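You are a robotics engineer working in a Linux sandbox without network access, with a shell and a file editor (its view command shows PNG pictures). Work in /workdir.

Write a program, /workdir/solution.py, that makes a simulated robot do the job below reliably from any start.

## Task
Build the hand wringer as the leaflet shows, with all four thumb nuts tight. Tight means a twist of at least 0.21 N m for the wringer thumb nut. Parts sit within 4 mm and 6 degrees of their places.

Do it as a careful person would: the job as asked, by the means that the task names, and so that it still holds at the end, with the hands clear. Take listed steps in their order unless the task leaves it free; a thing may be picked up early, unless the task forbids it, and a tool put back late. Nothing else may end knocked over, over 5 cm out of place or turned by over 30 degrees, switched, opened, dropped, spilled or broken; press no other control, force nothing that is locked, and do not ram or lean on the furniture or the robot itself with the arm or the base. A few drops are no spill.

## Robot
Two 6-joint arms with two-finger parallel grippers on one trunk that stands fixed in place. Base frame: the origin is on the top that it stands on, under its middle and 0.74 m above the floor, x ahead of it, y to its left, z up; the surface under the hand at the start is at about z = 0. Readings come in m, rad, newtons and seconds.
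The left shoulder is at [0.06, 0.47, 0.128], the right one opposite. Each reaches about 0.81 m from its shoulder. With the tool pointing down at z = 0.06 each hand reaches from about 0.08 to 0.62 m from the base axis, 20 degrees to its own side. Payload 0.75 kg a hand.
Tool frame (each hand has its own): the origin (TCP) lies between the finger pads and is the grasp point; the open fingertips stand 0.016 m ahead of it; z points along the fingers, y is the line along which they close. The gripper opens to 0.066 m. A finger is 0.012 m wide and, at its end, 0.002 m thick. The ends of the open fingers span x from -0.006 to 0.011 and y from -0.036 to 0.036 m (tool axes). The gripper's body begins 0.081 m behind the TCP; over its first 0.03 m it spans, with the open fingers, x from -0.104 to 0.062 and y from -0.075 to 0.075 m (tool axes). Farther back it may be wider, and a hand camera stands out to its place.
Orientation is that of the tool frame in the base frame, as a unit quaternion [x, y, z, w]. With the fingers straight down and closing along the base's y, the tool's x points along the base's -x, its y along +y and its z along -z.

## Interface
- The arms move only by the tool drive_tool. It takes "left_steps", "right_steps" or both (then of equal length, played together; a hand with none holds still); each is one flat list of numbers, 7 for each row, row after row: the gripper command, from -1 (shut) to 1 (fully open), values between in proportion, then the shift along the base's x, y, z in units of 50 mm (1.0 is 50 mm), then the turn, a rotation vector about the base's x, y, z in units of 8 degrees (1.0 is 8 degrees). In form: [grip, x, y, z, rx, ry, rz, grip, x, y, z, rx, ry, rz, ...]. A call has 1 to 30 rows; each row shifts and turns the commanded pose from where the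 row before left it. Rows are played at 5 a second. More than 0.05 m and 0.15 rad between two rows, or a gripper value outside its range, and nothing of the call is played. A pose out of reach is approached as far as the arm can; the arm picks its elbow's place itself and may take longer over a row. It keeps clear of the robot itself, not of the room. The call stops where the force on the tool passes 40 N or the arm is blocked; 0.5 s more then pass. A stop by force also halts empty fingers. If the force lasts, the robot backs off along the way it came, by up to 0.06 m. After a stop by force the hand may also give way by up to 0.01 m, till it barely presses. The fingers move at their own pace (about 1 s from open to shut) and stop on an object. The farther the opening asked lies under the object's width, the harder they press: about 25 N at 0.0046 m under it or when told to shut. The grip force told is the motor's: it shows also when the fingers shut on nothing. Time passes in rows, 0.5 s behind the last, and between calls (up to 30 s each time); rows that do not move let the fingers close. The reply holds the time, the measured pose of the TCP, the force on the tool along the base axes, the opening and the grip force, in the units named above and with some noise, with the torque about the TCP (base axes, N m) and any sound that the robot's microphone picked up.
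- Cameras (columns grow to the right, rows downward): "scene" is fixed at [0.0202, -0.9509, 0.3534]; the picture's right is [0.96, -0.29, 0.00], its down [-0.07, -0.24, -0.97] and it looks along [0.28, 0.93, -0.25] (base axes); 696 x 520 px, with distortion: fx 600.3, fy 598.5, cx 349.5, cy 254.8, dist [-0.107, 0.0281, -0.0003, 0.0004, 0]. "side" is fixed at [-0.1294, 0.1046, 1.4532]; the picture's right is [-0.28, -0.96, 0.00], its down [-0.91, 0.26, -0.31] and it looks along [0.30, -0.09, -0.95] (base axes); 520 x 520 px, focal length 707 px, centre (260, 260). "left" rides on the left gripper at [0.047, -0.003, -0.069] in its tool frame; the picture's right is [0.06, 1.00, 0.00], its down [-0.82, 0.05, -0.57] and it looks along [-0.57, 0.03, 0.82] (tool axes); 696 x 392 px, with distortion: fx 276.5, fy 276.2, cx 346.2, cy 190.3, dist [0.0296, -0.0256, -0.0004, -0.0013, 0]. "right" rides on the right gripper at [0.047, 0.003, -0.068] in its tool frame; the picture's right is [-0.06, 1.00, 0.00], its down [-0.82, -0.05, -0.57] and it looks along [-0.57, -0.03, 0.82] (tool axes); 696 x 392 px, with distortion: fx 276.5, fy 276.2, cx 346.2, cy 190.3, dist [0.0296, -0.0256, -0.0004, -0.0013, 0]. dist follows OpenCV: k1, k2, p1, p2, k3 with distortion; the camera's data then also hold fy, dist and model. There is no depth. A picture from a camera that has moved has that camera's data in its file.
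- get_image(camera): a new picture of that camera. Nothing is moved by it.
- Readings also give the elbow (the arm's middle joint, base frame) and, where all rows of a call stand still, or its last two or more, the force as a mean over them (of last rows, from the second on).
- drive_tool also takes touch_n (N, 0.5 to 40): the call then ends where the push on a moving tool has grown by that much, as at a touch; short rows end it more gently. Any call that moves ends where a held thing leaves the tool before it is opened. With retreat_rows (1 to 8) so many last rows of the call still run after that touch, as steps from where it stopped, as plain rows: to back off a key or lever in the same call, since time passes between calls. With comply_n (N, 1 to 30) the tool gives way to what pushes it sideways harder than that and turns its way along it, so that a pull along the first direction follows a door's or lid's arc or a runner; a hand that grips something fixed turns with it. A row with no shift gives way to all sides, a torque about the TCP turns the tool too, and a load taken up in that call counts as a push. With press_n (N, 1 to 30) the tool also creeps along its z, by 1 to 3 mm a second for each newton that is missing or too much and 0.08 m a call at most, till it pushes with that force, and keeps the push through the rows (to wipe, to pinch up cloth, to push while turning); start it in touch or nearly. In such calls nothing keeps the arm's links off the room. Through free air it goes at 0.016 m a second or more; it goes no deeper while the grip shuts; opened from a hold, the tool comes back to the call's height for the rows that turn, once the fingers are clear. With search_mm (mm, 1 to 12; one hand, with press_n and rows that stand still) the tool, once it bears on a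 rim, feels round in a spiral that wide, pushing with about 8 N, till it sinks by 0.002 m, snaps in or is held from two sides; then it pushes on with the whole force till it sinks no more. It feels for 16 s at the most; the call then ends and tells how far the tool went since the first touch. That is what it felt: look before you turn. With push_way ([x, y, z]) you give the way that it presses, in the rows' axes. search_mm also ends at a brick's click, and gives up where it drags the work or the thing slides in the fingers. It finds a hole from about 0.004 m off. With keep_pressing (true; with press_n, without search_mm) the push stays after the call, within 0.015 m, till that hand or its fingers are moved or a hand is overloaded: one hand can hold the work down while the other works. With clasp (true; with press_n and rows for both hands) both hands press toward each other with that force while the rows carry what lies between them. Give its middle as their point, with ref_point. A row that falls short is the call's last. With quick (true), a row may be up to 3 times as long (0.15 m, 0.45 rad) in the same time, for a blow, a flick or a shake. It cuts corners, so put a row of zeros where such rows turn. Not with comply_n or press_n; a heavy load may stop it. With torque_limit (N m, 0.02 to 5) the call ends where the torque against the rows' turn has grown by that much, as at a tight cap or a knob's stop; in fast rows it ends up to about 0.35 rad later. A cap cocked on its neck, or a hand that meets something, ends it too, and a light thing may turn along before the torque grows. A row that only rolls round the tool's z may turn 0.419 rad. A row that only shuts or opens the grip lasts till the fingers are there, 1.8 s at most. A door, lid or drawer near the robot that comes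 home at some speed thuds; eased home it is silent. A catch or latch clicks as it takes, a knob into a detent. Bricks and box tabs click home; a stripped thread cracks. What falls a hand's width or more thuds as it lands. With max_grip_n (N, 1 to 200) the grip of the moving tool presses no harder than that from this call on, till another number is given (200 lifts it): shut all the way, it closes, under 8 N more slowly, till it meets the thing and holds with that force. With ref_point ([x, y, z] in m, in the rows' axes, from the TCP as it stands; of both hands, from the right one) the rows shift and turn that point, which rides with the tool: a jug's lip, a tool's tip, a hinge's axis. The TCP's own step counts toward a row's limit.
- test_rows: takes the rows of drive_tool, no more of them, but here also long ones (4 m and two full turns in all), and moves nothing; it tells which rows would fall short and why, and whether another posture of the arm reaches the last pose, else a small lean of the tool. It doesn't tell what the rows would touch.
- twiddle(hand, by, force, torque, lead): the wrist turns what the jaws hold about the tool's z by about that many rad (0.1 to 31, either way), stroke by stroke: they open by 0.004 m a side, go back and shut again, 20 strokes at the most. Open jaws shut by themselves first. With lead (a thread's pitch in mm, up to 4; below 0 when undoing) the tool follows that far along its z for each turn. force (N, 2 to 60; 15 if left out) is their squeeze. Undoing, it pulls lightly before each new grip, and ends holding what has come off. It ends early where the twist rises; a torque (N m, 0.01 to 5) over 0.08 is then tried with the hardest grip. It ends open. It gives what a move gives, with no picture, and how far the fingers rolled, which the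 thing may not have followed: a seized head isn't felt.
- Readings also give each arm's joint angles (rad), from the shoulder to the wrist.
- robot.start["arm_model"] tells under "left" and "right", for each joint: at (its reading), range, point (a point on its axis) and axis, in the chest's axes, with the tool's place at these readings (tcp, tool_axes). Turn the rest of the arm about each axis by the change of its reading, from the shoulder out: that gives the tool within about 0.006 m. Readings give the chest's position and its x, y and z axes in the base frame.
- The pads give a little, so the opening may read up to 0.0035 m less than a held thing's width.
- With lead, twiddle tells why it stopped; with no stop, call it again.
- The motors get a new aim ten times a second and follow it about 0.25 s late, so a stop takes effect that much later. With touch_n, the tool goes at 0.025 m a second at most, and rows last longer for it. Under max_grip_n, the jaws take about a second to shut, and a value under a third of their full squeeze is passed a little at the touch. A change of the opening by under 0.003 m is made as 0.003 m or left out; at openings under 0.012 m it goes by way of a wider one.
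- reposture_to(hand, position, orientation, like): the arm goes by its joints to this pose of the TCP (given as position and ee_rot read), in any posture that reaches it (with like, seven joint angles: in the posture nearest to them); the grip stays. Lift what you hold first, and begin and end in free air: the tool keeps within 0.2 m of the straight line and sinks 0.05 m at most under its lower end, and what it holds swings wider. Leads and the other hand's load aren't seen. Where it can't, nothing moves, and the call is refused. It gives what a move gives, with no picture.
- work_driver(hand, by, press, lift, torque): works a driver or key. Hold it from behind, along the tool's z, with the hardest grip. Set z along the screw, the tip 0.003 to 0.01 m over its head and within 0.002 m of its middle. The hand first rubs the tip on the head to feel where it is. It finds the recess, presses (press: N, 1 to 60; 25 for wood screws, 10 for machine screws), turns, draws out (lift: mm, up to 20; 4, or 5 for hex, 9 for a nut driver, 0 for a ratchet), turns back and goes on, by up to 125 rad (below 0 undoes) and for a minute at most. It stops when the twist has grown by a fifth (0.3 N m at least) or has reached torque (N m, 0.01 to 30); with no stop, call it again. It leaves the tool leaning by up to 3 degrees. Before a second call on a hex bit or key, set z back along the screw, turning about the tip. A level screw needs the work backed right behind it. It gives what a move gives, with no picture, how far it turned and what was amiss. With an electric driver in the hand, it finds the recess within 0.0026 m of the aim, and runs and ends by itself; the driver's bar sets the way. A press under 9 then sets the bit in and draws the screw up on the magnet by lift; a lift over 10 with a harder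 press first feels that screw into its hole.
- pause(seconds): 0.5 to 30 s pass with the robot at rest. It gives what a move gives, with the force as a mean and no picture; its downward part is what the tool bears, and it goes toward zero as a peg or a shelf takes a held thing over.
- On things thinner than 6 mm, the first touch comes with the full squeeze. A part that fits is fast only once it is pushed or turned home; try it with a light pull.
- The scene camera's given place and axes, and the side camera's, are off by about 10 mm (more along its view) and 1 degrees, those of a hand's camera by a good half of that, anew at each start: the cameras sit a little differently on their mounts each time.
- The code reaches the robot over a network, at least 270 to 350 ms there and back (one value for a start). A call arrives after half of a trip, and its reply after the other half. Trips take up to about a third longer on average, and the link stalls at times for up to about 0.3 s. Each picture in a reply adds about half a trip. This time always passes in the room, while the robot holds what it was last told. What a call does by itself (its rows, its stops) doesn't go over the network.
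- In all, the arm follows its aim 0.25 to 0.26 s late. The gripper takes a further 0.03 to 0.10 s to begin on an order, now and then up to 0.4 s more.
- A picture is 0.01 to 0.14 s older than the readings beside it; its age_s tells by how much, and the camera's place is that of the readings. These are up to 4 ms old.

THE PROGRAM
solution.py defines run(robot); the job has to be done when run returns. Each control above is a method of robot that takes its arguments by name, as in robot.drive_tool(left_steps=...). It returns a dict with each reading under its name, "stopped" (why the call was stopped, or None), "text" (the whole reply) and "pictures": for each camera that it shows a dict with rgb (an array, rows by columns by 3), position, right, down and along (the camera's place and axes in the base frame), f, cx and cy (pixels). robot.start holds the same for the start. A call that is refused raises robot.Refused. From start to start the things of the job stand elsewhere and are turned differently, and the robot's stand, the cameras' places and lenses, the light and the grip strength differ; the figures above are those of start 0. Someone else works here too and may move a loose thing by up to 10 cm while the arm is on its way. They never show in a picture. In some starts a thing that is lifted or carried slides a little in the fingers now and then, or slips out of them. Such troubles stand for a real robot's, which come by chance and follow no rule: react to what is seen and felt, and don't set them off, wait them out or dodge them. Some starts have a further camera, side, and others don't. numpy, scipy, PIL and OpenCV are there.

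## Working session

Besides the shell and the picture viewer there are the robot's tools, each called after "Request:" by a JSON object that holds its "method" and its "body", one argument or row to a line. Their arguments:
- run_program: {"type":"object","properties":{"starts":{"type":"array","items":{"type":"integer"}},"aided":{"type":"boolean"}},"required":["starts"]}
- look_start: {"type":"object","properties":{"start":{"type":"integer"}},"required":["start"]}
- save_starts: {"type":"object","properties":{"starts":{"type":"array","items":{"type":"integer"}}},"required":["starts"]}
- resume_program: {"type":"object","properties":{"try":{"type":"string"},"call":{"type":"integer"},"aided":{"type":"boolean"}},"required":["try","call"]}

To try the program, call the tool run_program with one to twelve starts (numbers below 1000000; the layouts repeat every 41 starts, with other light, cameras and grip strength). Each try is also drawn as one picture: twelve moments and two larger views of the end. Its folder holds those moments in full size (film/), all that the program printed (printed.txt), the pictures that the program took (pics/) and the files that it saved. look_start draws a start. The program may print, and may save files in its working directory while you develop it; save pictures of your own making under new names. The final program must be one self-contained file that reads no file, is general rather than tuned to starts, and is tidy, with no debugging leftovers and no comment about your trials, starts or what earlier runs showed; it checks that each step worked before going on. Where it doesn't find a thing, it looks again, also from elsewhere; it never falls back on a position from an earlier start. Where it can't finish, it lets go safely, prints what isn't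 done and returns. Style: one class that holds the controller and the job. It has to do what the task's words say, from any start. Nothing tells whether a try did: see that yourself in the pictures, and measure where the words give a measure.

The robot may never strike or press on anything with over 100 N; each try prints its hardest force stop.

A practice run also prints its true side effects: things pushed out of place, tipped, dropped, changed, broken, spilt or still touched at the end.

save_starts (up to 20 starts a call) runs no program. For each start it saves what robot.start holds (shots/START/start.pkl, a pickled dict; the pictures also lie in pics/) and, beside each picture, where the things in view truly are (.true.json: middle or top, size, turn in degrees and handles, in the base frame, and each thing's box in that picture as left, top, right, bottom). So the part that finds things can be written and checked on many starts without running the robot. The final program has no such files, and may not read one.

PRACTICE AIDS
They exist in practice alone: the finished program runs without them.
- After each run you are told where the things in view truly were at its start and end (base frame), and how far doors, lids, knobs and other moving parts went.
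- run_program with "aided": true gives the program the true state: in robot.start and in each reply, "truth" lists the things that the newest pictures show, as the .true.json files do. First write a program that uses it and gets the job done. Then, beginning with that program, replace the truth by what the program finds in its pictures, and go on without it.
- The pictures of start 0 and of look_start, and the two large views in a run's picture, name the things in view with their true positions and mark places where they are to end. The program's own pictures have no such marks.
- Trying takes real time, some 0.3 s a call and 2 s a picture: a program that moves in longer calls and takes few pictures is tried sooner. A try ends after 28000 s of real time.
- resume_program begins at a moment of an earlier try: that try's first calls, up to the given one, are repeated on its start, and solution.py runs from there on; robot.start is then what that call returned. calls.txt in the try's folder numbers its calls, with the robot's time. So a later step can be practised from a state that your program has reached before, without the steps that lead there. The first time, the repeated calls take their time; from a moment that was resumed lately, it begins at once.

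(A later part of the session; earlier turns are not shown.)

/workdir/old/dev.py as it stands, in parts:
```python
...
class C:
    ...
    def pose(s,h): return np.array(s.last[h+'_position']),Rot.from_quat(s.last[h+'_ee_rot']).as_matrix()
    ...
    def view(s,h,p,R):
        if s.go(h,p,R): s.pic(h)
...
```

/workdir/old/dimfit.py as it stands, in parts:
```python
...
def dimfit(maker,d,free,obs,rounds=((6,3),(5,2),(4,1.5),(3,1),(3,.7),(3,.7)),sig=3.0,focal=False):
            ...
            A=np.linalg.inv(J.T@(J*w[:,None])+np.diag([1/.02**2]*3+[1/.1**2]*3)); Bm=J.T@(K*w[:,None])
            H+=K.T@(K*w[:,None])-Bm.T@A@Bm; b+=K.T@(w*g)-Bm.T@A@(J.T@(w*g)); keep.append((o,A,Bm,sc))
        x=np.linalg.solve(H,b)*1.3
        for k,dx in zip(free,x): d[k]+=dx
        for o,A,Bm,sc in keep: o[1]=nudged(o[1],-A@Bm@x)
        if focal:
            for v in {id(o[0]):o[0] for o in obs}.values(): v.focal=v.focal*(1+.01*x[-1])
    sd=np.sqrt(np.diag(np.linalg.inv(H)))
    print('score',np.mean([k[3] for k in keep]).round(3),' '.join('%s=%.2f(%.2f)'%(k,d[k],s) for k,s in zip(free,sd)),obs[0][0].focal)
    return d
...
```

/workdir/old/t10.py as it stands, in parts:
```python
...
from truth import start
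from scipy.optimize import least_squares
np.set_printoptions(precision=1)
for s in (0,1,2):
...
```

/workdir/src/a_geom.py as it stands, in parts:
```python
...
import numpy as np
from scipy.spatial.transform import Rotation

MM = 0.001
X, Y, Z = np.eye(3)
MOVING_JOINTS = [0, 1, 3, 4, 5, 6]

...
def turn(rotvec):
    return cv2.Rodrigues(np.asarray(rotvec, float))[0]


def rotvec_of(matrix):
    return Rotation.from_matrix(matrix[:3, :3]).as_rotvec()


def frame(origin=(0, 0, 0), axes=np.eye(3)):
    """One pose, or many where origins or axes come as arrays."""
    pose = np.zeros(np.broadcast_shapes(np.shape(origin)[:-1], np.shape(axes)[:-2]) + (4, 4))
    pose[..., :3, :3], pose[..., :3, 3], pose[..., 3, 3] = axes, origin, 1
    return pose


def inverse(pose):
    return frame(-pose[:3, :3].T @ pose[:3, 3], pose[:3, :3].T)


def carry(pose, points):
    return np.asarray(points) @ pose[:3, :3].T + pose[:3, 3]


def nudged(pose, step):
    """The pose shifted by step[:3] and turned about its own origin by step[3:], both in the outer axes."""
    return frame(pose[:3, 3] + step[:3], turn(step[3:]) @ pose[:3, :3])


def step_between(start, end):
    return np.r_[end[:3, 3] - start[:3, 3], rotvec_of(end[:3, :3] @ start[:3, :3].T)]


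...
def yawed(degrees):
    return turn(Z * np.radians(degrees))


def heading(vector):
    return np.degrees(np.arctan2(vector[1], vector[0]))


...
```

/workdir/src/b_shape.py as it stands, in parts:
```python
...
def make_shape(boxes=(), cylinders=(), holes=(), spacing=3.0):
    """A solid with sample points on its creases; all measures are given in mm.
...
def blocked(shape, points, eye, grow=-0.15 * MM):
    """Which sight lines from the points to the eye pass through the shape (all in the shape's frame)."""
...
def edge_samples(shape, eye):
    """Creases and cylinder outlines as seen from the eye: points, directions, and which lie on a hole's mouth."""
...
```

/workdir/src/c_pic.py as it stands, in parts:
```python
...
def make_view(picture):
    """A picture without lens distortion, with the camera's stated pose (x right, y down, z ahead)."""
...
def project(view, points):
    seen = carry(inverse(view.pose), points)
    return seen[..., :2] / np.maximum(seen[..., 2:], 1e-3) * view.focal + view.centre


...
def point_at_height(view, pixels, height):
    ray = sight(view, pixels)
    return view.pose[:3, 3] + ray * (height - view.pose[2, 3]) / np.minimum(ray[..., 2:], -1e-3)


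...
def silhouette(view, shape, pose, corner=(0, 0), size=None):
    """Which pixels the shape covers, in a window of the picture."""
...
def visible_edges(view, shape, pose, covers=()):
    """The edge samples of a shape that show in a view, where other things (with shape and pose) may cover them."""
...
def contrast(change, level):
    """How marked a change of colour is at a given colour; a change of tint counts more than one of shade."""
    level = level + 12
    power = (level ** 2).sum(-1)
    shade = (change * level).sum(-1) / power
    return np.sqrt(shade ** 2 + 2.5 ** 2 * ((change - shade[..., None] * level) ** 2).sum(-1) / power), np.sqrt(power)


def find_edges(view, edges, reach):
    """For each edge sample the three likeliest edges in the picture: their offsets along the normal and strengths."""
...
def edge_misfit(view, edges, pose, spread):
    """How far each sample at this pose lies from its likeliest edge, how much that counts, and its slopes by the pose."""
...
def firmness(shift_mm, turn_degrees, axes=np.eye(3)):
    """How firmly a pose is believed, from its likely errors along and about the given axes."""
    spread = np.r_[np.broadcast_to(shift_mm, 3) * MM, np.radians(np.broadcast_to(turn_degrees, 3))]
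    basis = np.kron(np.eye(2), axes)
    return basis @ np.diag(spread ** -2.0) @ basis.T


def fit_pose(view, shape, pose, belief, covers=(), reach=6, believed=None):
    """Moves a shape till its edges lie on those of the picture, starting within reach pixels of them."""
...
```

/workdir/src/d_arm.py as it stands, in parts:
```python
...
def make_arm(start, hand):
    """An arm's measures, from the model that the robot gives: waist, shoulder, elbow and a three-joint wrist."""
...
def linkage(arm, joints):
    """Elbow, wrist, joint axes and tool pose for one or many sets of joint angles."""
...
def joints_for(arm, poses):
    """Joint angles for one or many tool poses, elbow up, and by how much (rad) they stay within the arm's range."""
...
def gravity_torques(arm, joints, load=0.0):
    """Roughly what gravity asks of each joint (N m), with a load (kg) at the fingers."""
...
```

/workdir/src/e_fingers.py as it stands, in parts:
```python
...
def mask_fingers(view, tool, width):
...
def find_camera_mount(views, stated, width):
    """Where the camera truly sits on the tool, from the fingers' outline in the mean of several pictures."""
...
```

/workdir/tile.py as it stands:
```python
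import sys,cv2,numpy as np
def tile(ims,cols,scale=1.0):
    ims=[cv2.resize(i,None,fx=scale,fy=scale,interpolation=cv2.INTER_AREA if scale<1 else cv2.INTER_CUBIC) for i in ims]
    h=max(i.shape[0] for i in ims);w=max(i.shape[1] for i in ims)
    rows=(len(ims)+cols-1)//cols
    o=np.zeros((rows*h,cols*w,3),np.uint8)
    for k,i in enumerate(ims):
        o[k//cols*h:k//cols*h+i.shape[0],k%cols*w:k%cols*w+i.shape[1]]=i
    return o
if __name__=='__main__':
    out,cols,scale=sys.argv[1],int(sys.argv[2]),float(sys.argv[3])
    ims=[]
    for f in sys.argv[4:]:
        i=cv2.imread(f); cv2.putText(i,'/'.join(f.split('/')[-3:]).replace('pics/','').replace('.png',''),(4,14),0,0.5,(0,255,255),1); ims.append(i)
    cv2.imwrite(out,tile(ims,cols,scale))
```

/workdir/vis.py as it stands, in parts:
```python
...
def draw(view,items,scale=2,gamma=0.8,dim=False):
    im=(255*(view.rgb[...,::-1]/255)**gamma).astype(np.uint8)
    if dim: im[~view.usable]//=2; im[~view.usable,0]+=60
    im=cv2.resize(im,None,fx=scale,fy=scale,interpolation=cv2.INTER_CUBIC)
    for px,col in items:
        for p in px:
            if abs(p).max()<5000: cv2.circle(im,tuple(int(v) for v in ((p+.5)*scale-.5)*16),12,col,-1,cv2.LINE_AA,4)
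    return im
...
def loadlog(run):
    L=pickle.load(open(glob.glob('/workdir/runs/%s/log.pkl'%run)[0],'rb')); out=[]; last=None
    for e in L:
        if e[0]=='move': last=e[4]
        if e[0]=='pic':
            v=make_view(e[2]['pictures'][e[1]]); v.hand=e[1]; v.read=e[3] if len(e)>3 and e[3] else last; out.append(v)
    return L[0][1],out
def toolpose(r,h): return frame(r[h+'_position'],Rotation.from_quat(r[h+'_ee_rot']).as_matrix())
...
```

```bash
cd /workdir && cat > src/f_calib.py <<'E'
# ---------------------------------------------------------------- where the hands truly are

# An arm's errors: offsets of its joints (rad), how they bend under torque (rad / N m), and a step of the camera's mount.
ERROR_SPREAD = np.r_[[0.03] * 6, 1e-6, 0.003, 0.004, 0.01, 0.015, 1e-6, [0.6 * MM] * 3, [0.006] * 3]


def true_joints(arm, joints, errors):
    return joints + errors[:6] + errors[6:12] * gravity_torques(arm, joints)


def true_tool(arm, joints):
    return linkage(arm, true_joints(arm, joints, arm.errors)).tool


def readings_for(arm, poses):
    """The joint readings at which the tool truly takes the poses, and how far they stay within the arm's range."""
    wanted, spare = joints_for(arm, poses)
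    joints = wanted - (true_joints(arm, wanted, arm.errors) - wanted)
    return joints, np.minimum(spare, joints[..., 2] - arm.bend - 0.17)


def camera_mount(arm, errors):
    """The camera's pose on the tool; the step turns it about the fingertips, whose place in the picture is well known."""
    return frame(errors[12:15], turn(errors[15:18])) @ arm.mount


def make_sighting(arm, view, fit):
    """What a fit of the station in one view tells about the arm."""
    back = np.kron(np.eye(2), view.pose[:3, :3].T)
    firm = back @ fit.firmness @ back.T
    firm = firm @ np.linalg.inv(np.eye(6) + np.linalg.inv(firmness(0.6, 0.08)) @ firm)
    values, vectors = np.linalg.eigh((firm + firm.T) / 2)
    return Record(arm=arm, joints=view.joints, seen=inverse(view.pose) @ fit.pose,
                  root=(vectors * np.sqrt(np.maximum(values, 0))).T)


def calibrate(arms, sightings, station):
    """Fits both arms' errors and the station's place to all sightings; returns the station's pose."""
    spread = np.r_[ERROR_SPREAD, ERROR_SPREAD, 0.1, 0.1, 0.1]

    def placed(values):
        return frame((values[36], values[37], MAT_TOP), turn(Z * values[38]))

    def misfits(values):
        rows = [(values - np.r_[np.zeros(36), start[36:]]) / spread]
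        for arm, errors in zip(arms, (values[:18], values[18:36])):
            own = [each for each in sightings if each.arm is arm]
            if own:
                tools = linkage(arm, true_joints(arm, np.array([each.joints for each in own]), errors)).tool
                expected = np.linalg.inv(tools @ camera_mount(arm, errors)) @ placed(values)
                steps = step_between(expected, np.array([each.seen for each in own]))
                rows.append(np.einsum('nij,nj->ni', np.array([each.root for each in own]), steps).ravel())
        return np.concatenate(rows)

    start = np.r_[arms[0].errors, arms[1].errors, station[:2, 3], np.radians(heading(station[:, 0]))]
    values = least_squares(misfits, start, x_scale=spread, loss='soft_l1', f_scale=2.5, max_nfev=12).x
    arms[0].errors, arms[1].errors = values[:18], values[18:36]
    return placed(values)


E
cat > src/g_search.py <<'E'
# ---------------------------------------------------------------- searching a picture for a shape

def edge_field(view):
    """How marked an edge runs through each pixel, as a vector at twice the edge's angle."""
    if not hasattr(view, 'field'):
        smooth = cv2.GaussianBlur(view.rgb, (0, 0), 0.8)
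        across, down = (cv2.Sobel(smooth, cv2.CV_32F, *order, scale=0.125) for order in ((1, 0), (0, 1)))
        level = contrast(across, smooth)[0], contrast(down, smooth)[0]
        rising, falling = (contrast((across + sign * down) * np.float32(0.5 ** 0.5), smooth)[0] for sign in (1, -1))
        field = np.dstack([level[0] ** 2 - level[1] ** 2, rising ** 2 - falling ** 2])
        field *= (view.usable / (level[0] ** 2 + level[1] ** 2 + 0.035 ** 2))[..., None]
        view.field = cv2.GaussianBlur(field, (0, 0), 1.2)
    return view.field


def match_shape(view, shape, pose, likeness, reach):
    """Slides a shape over the picture by up to reach (m): its best level shift and how well colour and edges agree."""
    corners = project(view, carry(pose, np.concatenate(shape.hulls)))
    depth = (pose[:3, 3] - view.pose[:3, 3]) @ view.pose[:3, 2]
    slide = int(reach * view.focal[0] / max(depth, 0.05)) + 1
    bounds = np.array(view.usable.shape[::-1])
    corner = np.maximum(corners.min(0) - 5, -slide).astype(int)
    size = np.minimum(corners.max(0) + 6, bounds + slide).astype(int) - corner
    if depth < 0.03 or size.min() < 4:
        return pose, -1.0
    body = silhouette(view, shape, pose, corner, tuple(size))
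    rim = cv2.dilate(body, np.ones((7, 7))) - body
    template = np.zeros(body.shape + (3,), np.float32)
    template[..., 0] = body / max(body.sum(), 1) - rim / max(rim.sum(), 1)
    eye = carry(inverse(pose), view.pose[:3, 3])
    points, along, _ = edge_samples(shape, eye)
    facing = ~blocked(shape, points, eye)
    pixels = project(view, carry(pose, points[facing]))
    run = (project(view, carry(pose, points[facing] + along[facing] * 0.1 * MM)) - pixels) @ (1, 1j)
    column, row = np.round(pixels - corner).astype(int).T
    within = (column >= 0) & (column < size[0]) & (row >= 0) & (row < size[1])
    doubled = (-run ** 2 / (abs(run) + 1e-9) / (abs(run).sum() + 1e-9))[within]
    np.add.at(template, (row[within], column[within]), np.c_[0 * doubled.real, doubled.real, doubled.imag] * 1.5)
    window = np.zeros((size[1] + 2 * slide, size[0] + 2 * slide, 3), np.float32)
    low, high = np.maximum(corner - slide, 0), np.minimum(corner + size + slide, bounds)
    source = np.s_[low[1]:high[1], low[0]:high[0]]
    low, high = low - corner + slide, high - corner + slide
    window[low[1]:high[1], low[0]:high[0]] = np.dstack([likeness[source], edge_field(view)[source]])
    _, score, _, place = cv2.minMaxLoc(cv2.matchTemplate(window, template, cv2.TM_CCORR))
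    middle = point_at_height(view, project(view, pose[:3, 3]) + place - slide, pose[2, 3])
    return frame(middle, pose[:3, :3]), score


E
python - <<'E'
s=open('/workdir/src/a_geom.py').read()
s=s.replace("from scipy.spatial.transform","from scipy.optimize import least_squares\nfrom scipy.spatial.transform")
s=s.replace("MOVING_JOINTS =","MAT_TOP = 9 * MM\nMOVING_JOINTS =")
s=s.replace('''def rotvec_of(matrix):
    return Rotation.from_matrix(matrix[:3, :3]).as_rotvec()


''','''def rotvec_of(matrix):
    return Rotation.from_matrix(matrix[..., :3, :3]).as_rotvec()


''').replace('''    return np.r_[end[:3, 3] - start[:3, 3], rotvec_of(end[:3, :3] @ start[:3, :3].T)]''',
'''    return np.concatenate([end[..., :3, 3] - start[..., :3, 3],
                           rotvec_of(end[..., :3, :3] @ np.swapaxes(start[..., :3, :3], -1, -2))], -1)''')
open('/workdir/src/a_geom.py','w').write(s)
E
cat > models.py <<'E'
from vis import *
def station_shape(d):
    D=Record(**d)
    b=[(-D.px,D.px,-D.py,D.py,0,D.pz),(-D.px-D.st,-D.px,-D.sy,D.sy,D.s0,D.s1)]
    if 'm0' in d: b+=[(D.m0,D.m1,D.m2,D.m3,-9,0)]
    c=[];m=[]
    for s in(-1,1):
        y=s*D.ry
        b+=[(-D.bx,-D.nx,y-D.by,y+D.by,D.pz,D.bz),(D.nx,D.bx,y-D.by,y+D.by,D.pz,D.bz),(-D.nx,D.nx,y-D.by,y+D.by,D.pz,D.nz)]
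        b+=[(s*D.lx-D.lw,s*D.lx+D.lw,-D.ly,D.ly,D.pz,D.lz)]
        for t in(-1,1):
            c+=[((t*D.rx,y,(D.bz+D.tz1)/2),2,D.rr,D.tz1-D.bz)]; m+=[((t*D.rx,y,D.tz0),2,D.rr),((t*D.rx,y,D.tz2),2,D.tr)]
    return make_shape(b,c,m,spacing=5)
dB=dict(px=60,py=120,pz=15,st=4,sy=50,s0=6,s1=15,ry=99,bx=40,nx=6,by=10,bz=56,nz=50.5,lx=46,lw=1.5,ly=60,lz=17.5,rx=28.2,rr=4,tz0=146.5,tz1=166.3,tz2=167.9,tr=3)
def dimfit(maker,d,free,obs,rounds=((5,2),(4,1.5),(3,1),(3,.7),(3,.7),(3,.7)),sig=3.0):
    # obs: Records with view,pose,belief,believed,covers
    d=dict(d); d00=dict(d)
    for reach,spread in rounds:
        S=maker(d); Sd=[]
        for k in free:
            for eps in(1e-3,-1e-3):
                S2=maker({**d,k:d[k]+eps})
                if len(S2.points)==len(S.points): break
            Sd.append((S2,eps))
        n=len(free); H=np.eye(n)/sig**2; b=np.array([(d00[k]-d[k])/sig**2 for k in free]); keep=[]
        for o in obs:
            v=o.view; f=fit_pose(v,S,o.pose,o.belief,o.covers,2.5 if reach<4 else 5,o.believed); o.pose=P=f.pose; o.fit=f
            if f.support==0: continue
            e=find_edges(v,visible_edges(v,S,P,o.covers),reach); g,w,J=edge_misfit(v,e,P,spread); w=w/spread**2*.3
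            eye=carry(inverse(P),v.pose[:3,3]); K=[]; n0=len(edge_samples(S,eye)[0])
            for S2,eps in Sd:
                p2=edge_samples(S2,eye)[0]
                K.append(((project(v,carry(P,p2[e.index]))-e.pixels)*e.normals).sum(1)/eps if len(p2)==n0 else np.zeros(len(g)))
            K=np.array(K).T; K[abs(K)>50]=0
            A=np.linalg.inv(J.T@(J*w[:,None])+o.belief); Bm=J.T@(K*w[:,None])
            H+=K.T@(K*w[:,None])-Bm.T@A@Bm; b+=K.T@(w*g)-Bm.T@A@(J.T@(w*g)+o.belief@step_between(P,o.believed)); keep.append((o,A,Bm,f.support))
        x=np.linalg.solve(H,b)*1.3
        for k,dx in zip(free,x): d[k]+=dx
        for o,A,Bm,sc in keep: o.pose=nudged(o.pose,-A@Bm@x)
    sd=np.sqrt(np.diag(np.linalg.inv(H)))
    print('n',len(keep),'support',np.mean([k[3] for k in keep]).round(3),' '.join('%s=%.2f(%.2f)'%(k,d[k],s) for k,s in zip(free,sd)))
    return d
def green(v):
    r,g,b=v.rgb.transpose(2,0,1)
    return (np.clip(((g-r)/(g+r+20)-0.03)/0.06,0,1)*v.usable).astype(np.float32)
def setup(run,S,verbose=False,base_only=None):
    st,V=loadlog(run); V=[v for v in V if v.hand!='scene' and v.hand!='side']; arms={}
    for h in('left','right'):
        A=arms[h]=make_arm(st,h); A.errors=np.zeros(18); A.stated=inverse(toolpose(st,h))@make_view(st['pictures'][h]).pose
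        W=[v for v in V if v.hand==h]
        A.mount=find_camera_mount([v for v in W if v.read[h+'_width']>.064][:8],A.stated,.066)
        for v in W:
            v.joints=joints_for(A,v.pose@inverse(A.stated))[0]; v.arm=A; place(v); mask_fingers(v,true_tool(A,v.joints),v.read[h+'_width'])
    B=frame((.42,0,MAT_TOP)); sights=[]; S0=base_only or S
    def share(v): return (silhouette(v,S0,B)*v.usable).sum()*visible_edges(v,S0,B).share**2
    for h in('right','left'):
        W=sorted([v for v in V if v.hand==h],key=lambda v:-share(v))
        for k,v in enumerate(W):
            place(v); P=B
            if k<2:
                for r in (.1,.02): P,sc=max((match_shape(v,S0,frame(P[:3,3],yawed(a)),green(v),r) for a in(-4,0,4)),key=lambda x:x[1])
                P=fit_pose(v,S0,P,firmness(20,4),reach=16).pose
            f=fit_pose(v,S,P,firmness(20,4) if k<2 else firmness(4,.7),reach=8); v.fit=f
            if verbose: print(h,k,round(f.support,2),round(f.share,2),step_between(B,f.pose)[:3]*1e3)
            if f.support>.4: sights.append(make_sighting(v.arm,v,f)); sights[-1].view=v; B=calibrate(list(arms.values()),sights,B)
    for v in V: place(v)
    return st,V,arms,B,sights
def place(v): v.pose=true_tool(v.arm,v.joints)@camera_mount(v.arm,v.arm.errors)
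E
cat > u2.py <<'E'
from models import *
import time
S=station_shape(dB); ims=[]
for s in (1,2,4):
    t=time.time(); st,V,arms,B,sights=setup('005_start%d'%s,S,s==2); print(s,B[:3,3],heading(B[:,0]),time.time()-t)
    for A in arms.values(): print(np.degrees(A.errors[:12]).round(2),A.errors[12:15]*1e3,np.degrees(A.errors[15:]))
    M=station_shape(dict(dB,m0=-233,m1=100,m2=-430,m3=430))
    for k in (1,5,11,17): ims.append(draw(V[k],[(visible_edges(V[k],M,B).pixels,(0,0,255))],1)[:300,100:600])
cv2.imwrite('v/a.png',tile(ims,4))
E
python u2.py
```

```text
1 [ 0.428 -0.001  0.009] 0.2598309954581684 8.833141565322876
[ 1.19 -0.03  0.26 -2.35 -0.26  1.73  0.   -0.05 -0.04 -0.1   0.    0.  ] [ 2.324  0.055 -0.316] [-0.092 -0.114  0.064]
[ 0.56 -0.16 -0.54 -2.03 -1.26 -3.74  0.    0.1  -0.02  0.62  0.    0.  ] [ 3.466  0.164 -0.633] [ 0.268 -0.083 -0.116]
right 0 0.48 1.0 [ 9.308 39.808 -6.341]
right 1 0.5 0.71 [ 10.488 -10.522  -4.323]
right 2 0.5 0.6 [ 0.029  1.378 -0.312]
right 3 0.51 0.71 [ 1.281  0.839 -1.023]
right 4 0.68 0.35 [-2.069 -2.377 -3.481]
right 5 0.57 0.22 [-2.552 -3.37  -1.578]
right 6 0.62 0.23 [ 1.48  -0.425  2.453]
right 7 0.55 0.14 [-2.115 -0.978 -0.635]
right 8 0.48 0.05 [ 0.426 -0.228  0.804]
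right 9 0.0 0.0 [0. 0. 0.]
right 10 0.0 0.0 [0. 0. 0.]
right 11 0.0 0.0 [0. 0. 0.]
left 0 0.42 0.91 [-7.007  9.523 -5.125]
left 1 0.6 0.79 [ 9.875 11.295 -0.411]
left 2 0.5 0.82 [-0.285  3.339 -2.331]
left 3 0.66 0.7 [ 2.604  3.974 -4.685]
left 4 0.51 0.55 [ 0.042 -0.437 -4.105]
left 5 0.52 0.43 [-0.716  2.455  0.184]
left 6 0.59 0.44 [ 0.38   0.974 -0.498]
left 7 0.59 0.4 [0.618 0.77  0.745]
left 8 0.59 0.4 [0.553 0.475 0.219]
left 9 0.62 0.26 [-1.226 -0.085  0.661]
left 10 0.59 0.28 [-0.262  0.494  1.212]
left 11 0.0 0.0 [0. 0. 0.]
left 12 0.52 0.03 [ 0.588  0.549 -0.52 ]
2 [0.432 0.047 0.009] -0.24046251535426705 9.85572338104248
[ 0.24 -1.18 -1.36 -1.62 -1.92 -0.45 -0.    0.16  0.31  0.62  0.76  0.  ] [1.996 1.11  0.054] [ 0.56   1.117 -0.019]
[-0.09 -1.05 -1.21  0.51 -0.88 -2.51  0.    0.22  0.02 -0.    1.78  0.  ] [ 2.259  0.013 -0.38 ] [-0.073  0.513 -0.087]
4 [ 0.426 -0.05   0.009] -0.1670401180943293 7.908886671066284
[ 1.17 -2.41  1.49 -3.07 -2.37  1.88  0.    0.2   0.   -0.13  0.12 -0.  ] [ 1.143  0.399 -0.032] [0.092 0.584 0.069]
[-0.58  1.02 -0.79  0.11  1.09  2.59  0.   -0.12 -0.02 -0.01 -0.42 -0.  ] [ 2.205 -0.418 -0.207] [-0.189 -0.454  0.091]
```

View /workdir/v/a.png

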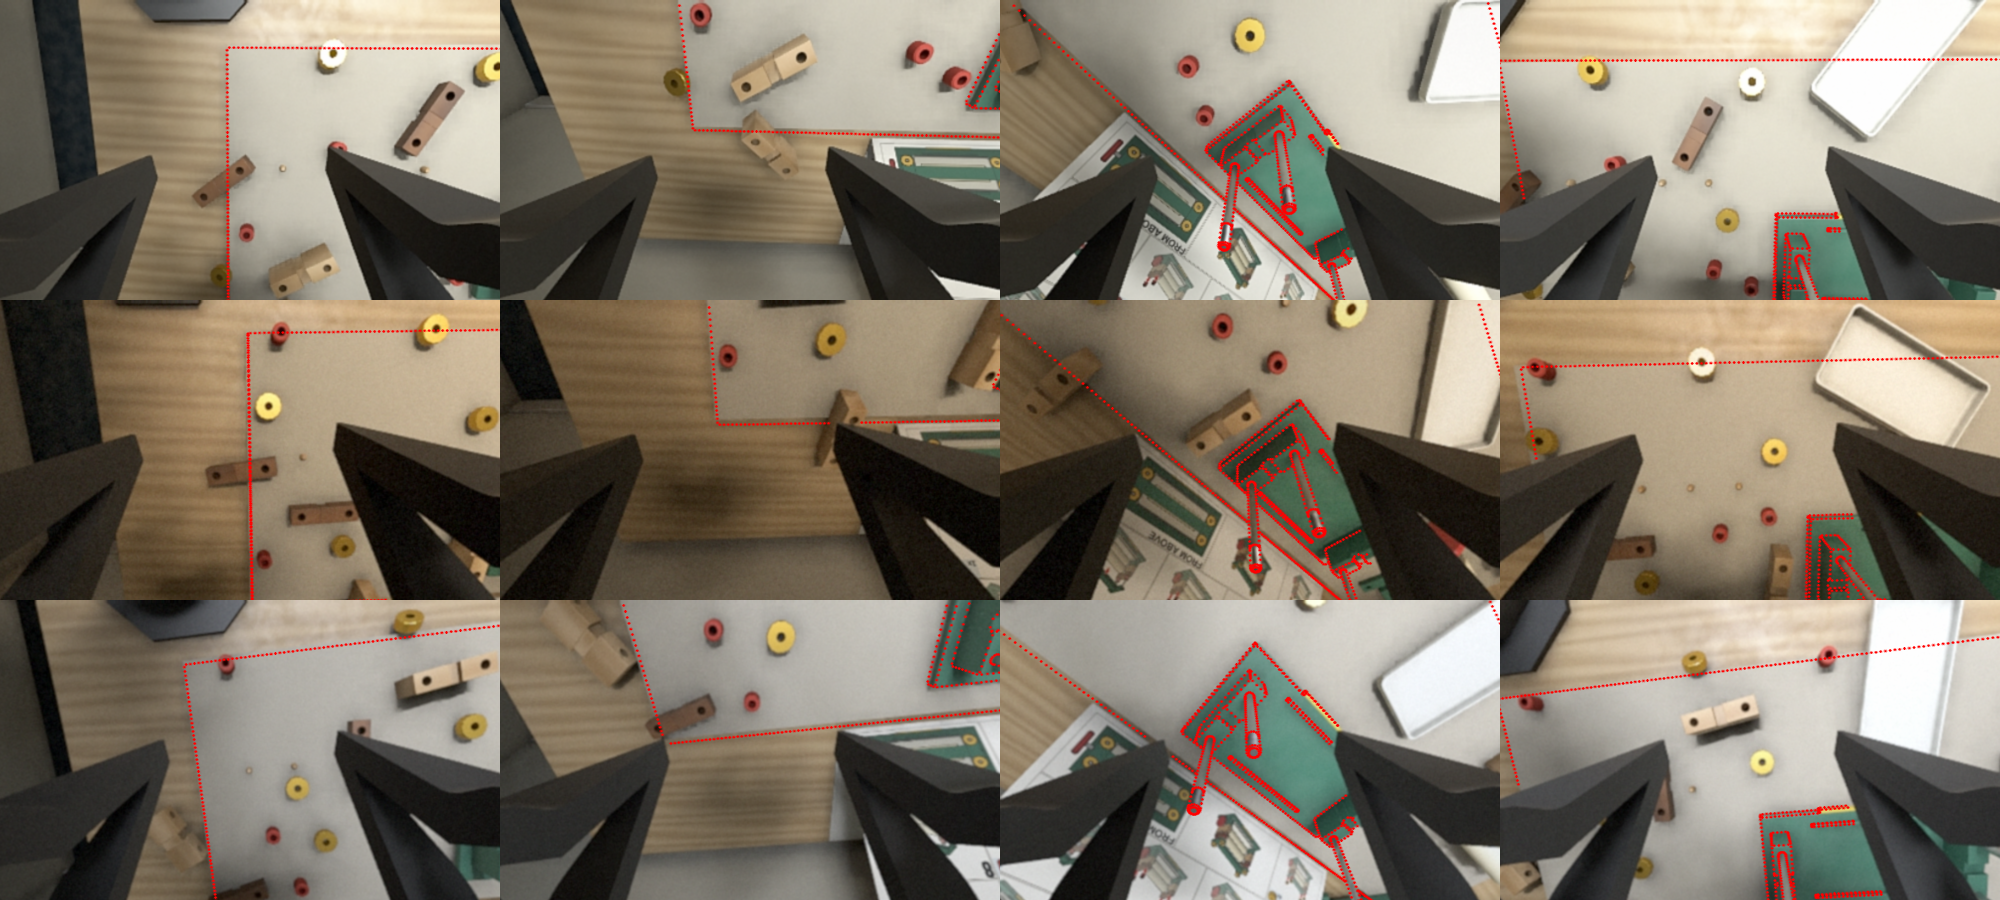

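```bash
cd /workdir && cat > u3.py <<'E'
from models import *
import vis,time
vis.ERROR_SPREAD[12:15]=.005
S=station_shape(dB); d=dict(dB,m0=-240,m1=100,m2=-430,m3=430); obs=[]; keep=[]
for run in ['004_start8']+['005_start%d'%s for s in (1,2,4,7,13,18,25)]:
    st,V,arms,B,sights=setup(run,S); 
    def resid(scale):
        ss=[Record(**{**vars(x),'seen':frame(x.seen[:3,3]*scale,x.seen[:3,:3])}) for x in sights]
        b=calibrate(list(arms.values()),ss,B)
        r=[x.root@step_between(inverse(true_tool(x.arm,x.joints)@camera_mount(x.arm,x.arm.errors))@b,x.seen) for x in ss]
        return np.sum(np.square(r))+sum(((A.errors/vis.ERROR_SPREAD)**2).sum() for A in arms.values()),b
    c=[resid(k)[0] for k in (.98,1,1.02)]; best=1-.02*(c[2]-c[0])/2/(c[0]-2*c[1]+c[2]); ch,b=resid(best)
    print(run,len(sights),'scale %.4f chi %.0f'%(best,ch),b[:3,3],*[(A.errors[12:15]*1e3).round(1) for A in arms.values()],*[np.degrees(A.errors[15:]).round(1) for A in arms.values()],*[np.degrees(A.errors[7:11]).round(2) for A in arms.values()])
    resid(1)
    for v in V[::2]: v.rgb=v.rgb.astype(np.float32); obs.append(Record(view=v,pose=B,believed=B,belief=firmness(1.5,.3),covers=()))
    del V,sights
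free=[k for k in d if k!='ry']
d=dimfit(station_shape,d,free,obs,rounds=((10,4),(8,3),(5,2),(4,1.5),(3,1),(3,.7),(3,.7),(3,.7)),sig=10)
E
python u3.py
```

```text
004_start8 54 scale 0.9942 chi 313 [ 0.425 -0.002  0.009] [ 5.3 -0.5 -0.2] [4.8 0.3 0.5] [ 0.1 -0.   0. ] [-0.2 -0.2  0. ] [0.04 0.   0.06 0.07] [ 0.03 -0.05  0.06 -0.05]
005_start1 22 scale 0.9972 chi 240 [0.427 0.001 0.009] [2.6 1.3 1. ] [ 5.1 -0.7 -2.3] [0.7 1.  0. ] [-0.2 -0.1 -0.1] [ 0.07 -0.02 -0.64  0.23] [-0.05 -0.12 -0.76 -0.52]
005_start2 11 scale 0.9971 chi 281 [0.42  0.059 0.009] [10.2 -1.8  7.5] [ 0.8 -3.1 -1.8] [ 0.2  0.1 -0. ] [-0.8  0.8 -0.1] [-0.27  0.35  0.28  0.4 ] [-0.06  0.09  0.42  0.29]
005_start4 21 scale 0.9926 chi 240 [ 0.428 -0.05   0.009] [4. 2. 2.] [ 3.1 -0.9 -5.7] [0.6 0.3 0.1] [-0.2 -0.5  0.1] [ 0.05 -0.05 -1.22 -1.04] [-0.15 -0.5  -0.71 -0.4 ]
005_start7 15 scale 0.9865 chi 136 [0.422 0.006 0.009] [ 5.3 -1.1  2.6] [ 1.  11.4  3.2] [ 0.4  0.2 -0.1] [ 0.2 -0.7  0. ] [0.02 0.08 0.53 0.96] [ 0.24  0.04 -0.02 -0.01]
005_start13 21 scale 0.9930 chi 170 [0.424 0.002 0.009] [ 5.6  0.9 -0.2] [ 3.4 -0.4 -3.3] [-0.2 -0.1 -0.1] [-0.3 -0.3 -0.1] [-0.02 -0.14 -0.64 -0.14] [-0.05 -0.02 -0.73 -1.09]
005_start18 23 scale 0.9923 chi 189 [ 0.428 -0.005  0.009] [ 5.3  1.5 -0. ] [ 2.9 -0.2 -2.9] [ 0.3  0.  -0.1] [ 0.3 -0.2  0.1] [-0.07 -0.06 -1.05  0.03] [ 0.04 -0.39 -0.81 -0.06]
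005_start25 24 scale 0.9964 chi 509 [ 0.429 -0.055  0.009] [ 8.8 -2.8 -5.6] [ 4.9  0.5 -6.4] [-0.4 -1.1 -0.1] [ 0.1 -0.1 -0.1] [-0.11 -0.25 -0.25 -0.41] [-0.06  0.2  -0.43 -1.05]
n 122 support 0.58 px=60.22(0.03) py=121.96(0.06) pz=14.73(0.08) st=3.83(0.06) sy=50.65(0.11) s0=5.54(0.19) s1=14.84(0.12) bx=39.91(0.04) nx=5.82(0.06) by=9.93(0.03) bz=56.06(0.09) nz=50.54(0.13) lx=46.38(0.03) lw=0.74(0.03) ly=60.09(0.10) lz=17.26(0.10) rx=28.20(0.02) rr=3.92(0.01) tz0=146.24(0.12) tz1=165.97(0.11) tz2=167.44(0.11) tr=2.96(0.03) m0=-236.74(0.11) m1=103.63(0.08) m2=-432.04(0.34) m3=432.34(0.15)
```

```bash
cd /workdir; ls; wc -l src/*
```

```text
__pycache__
crop.py
kin.py
models.py
old
pics
runs
shots
solution.py
src
start0
t9.py
tile.py
truth.py
u1.py
u2.py
u3.py
v
vis.py
   70 src/a_geom.py
  112 src/b_shape.py
  141 src/c_pic.py
   66 src/d_arm.py
   42 src/e_fingers.py
   60 src/f_calib.py
   48 src/g_search.py
  539 total
```

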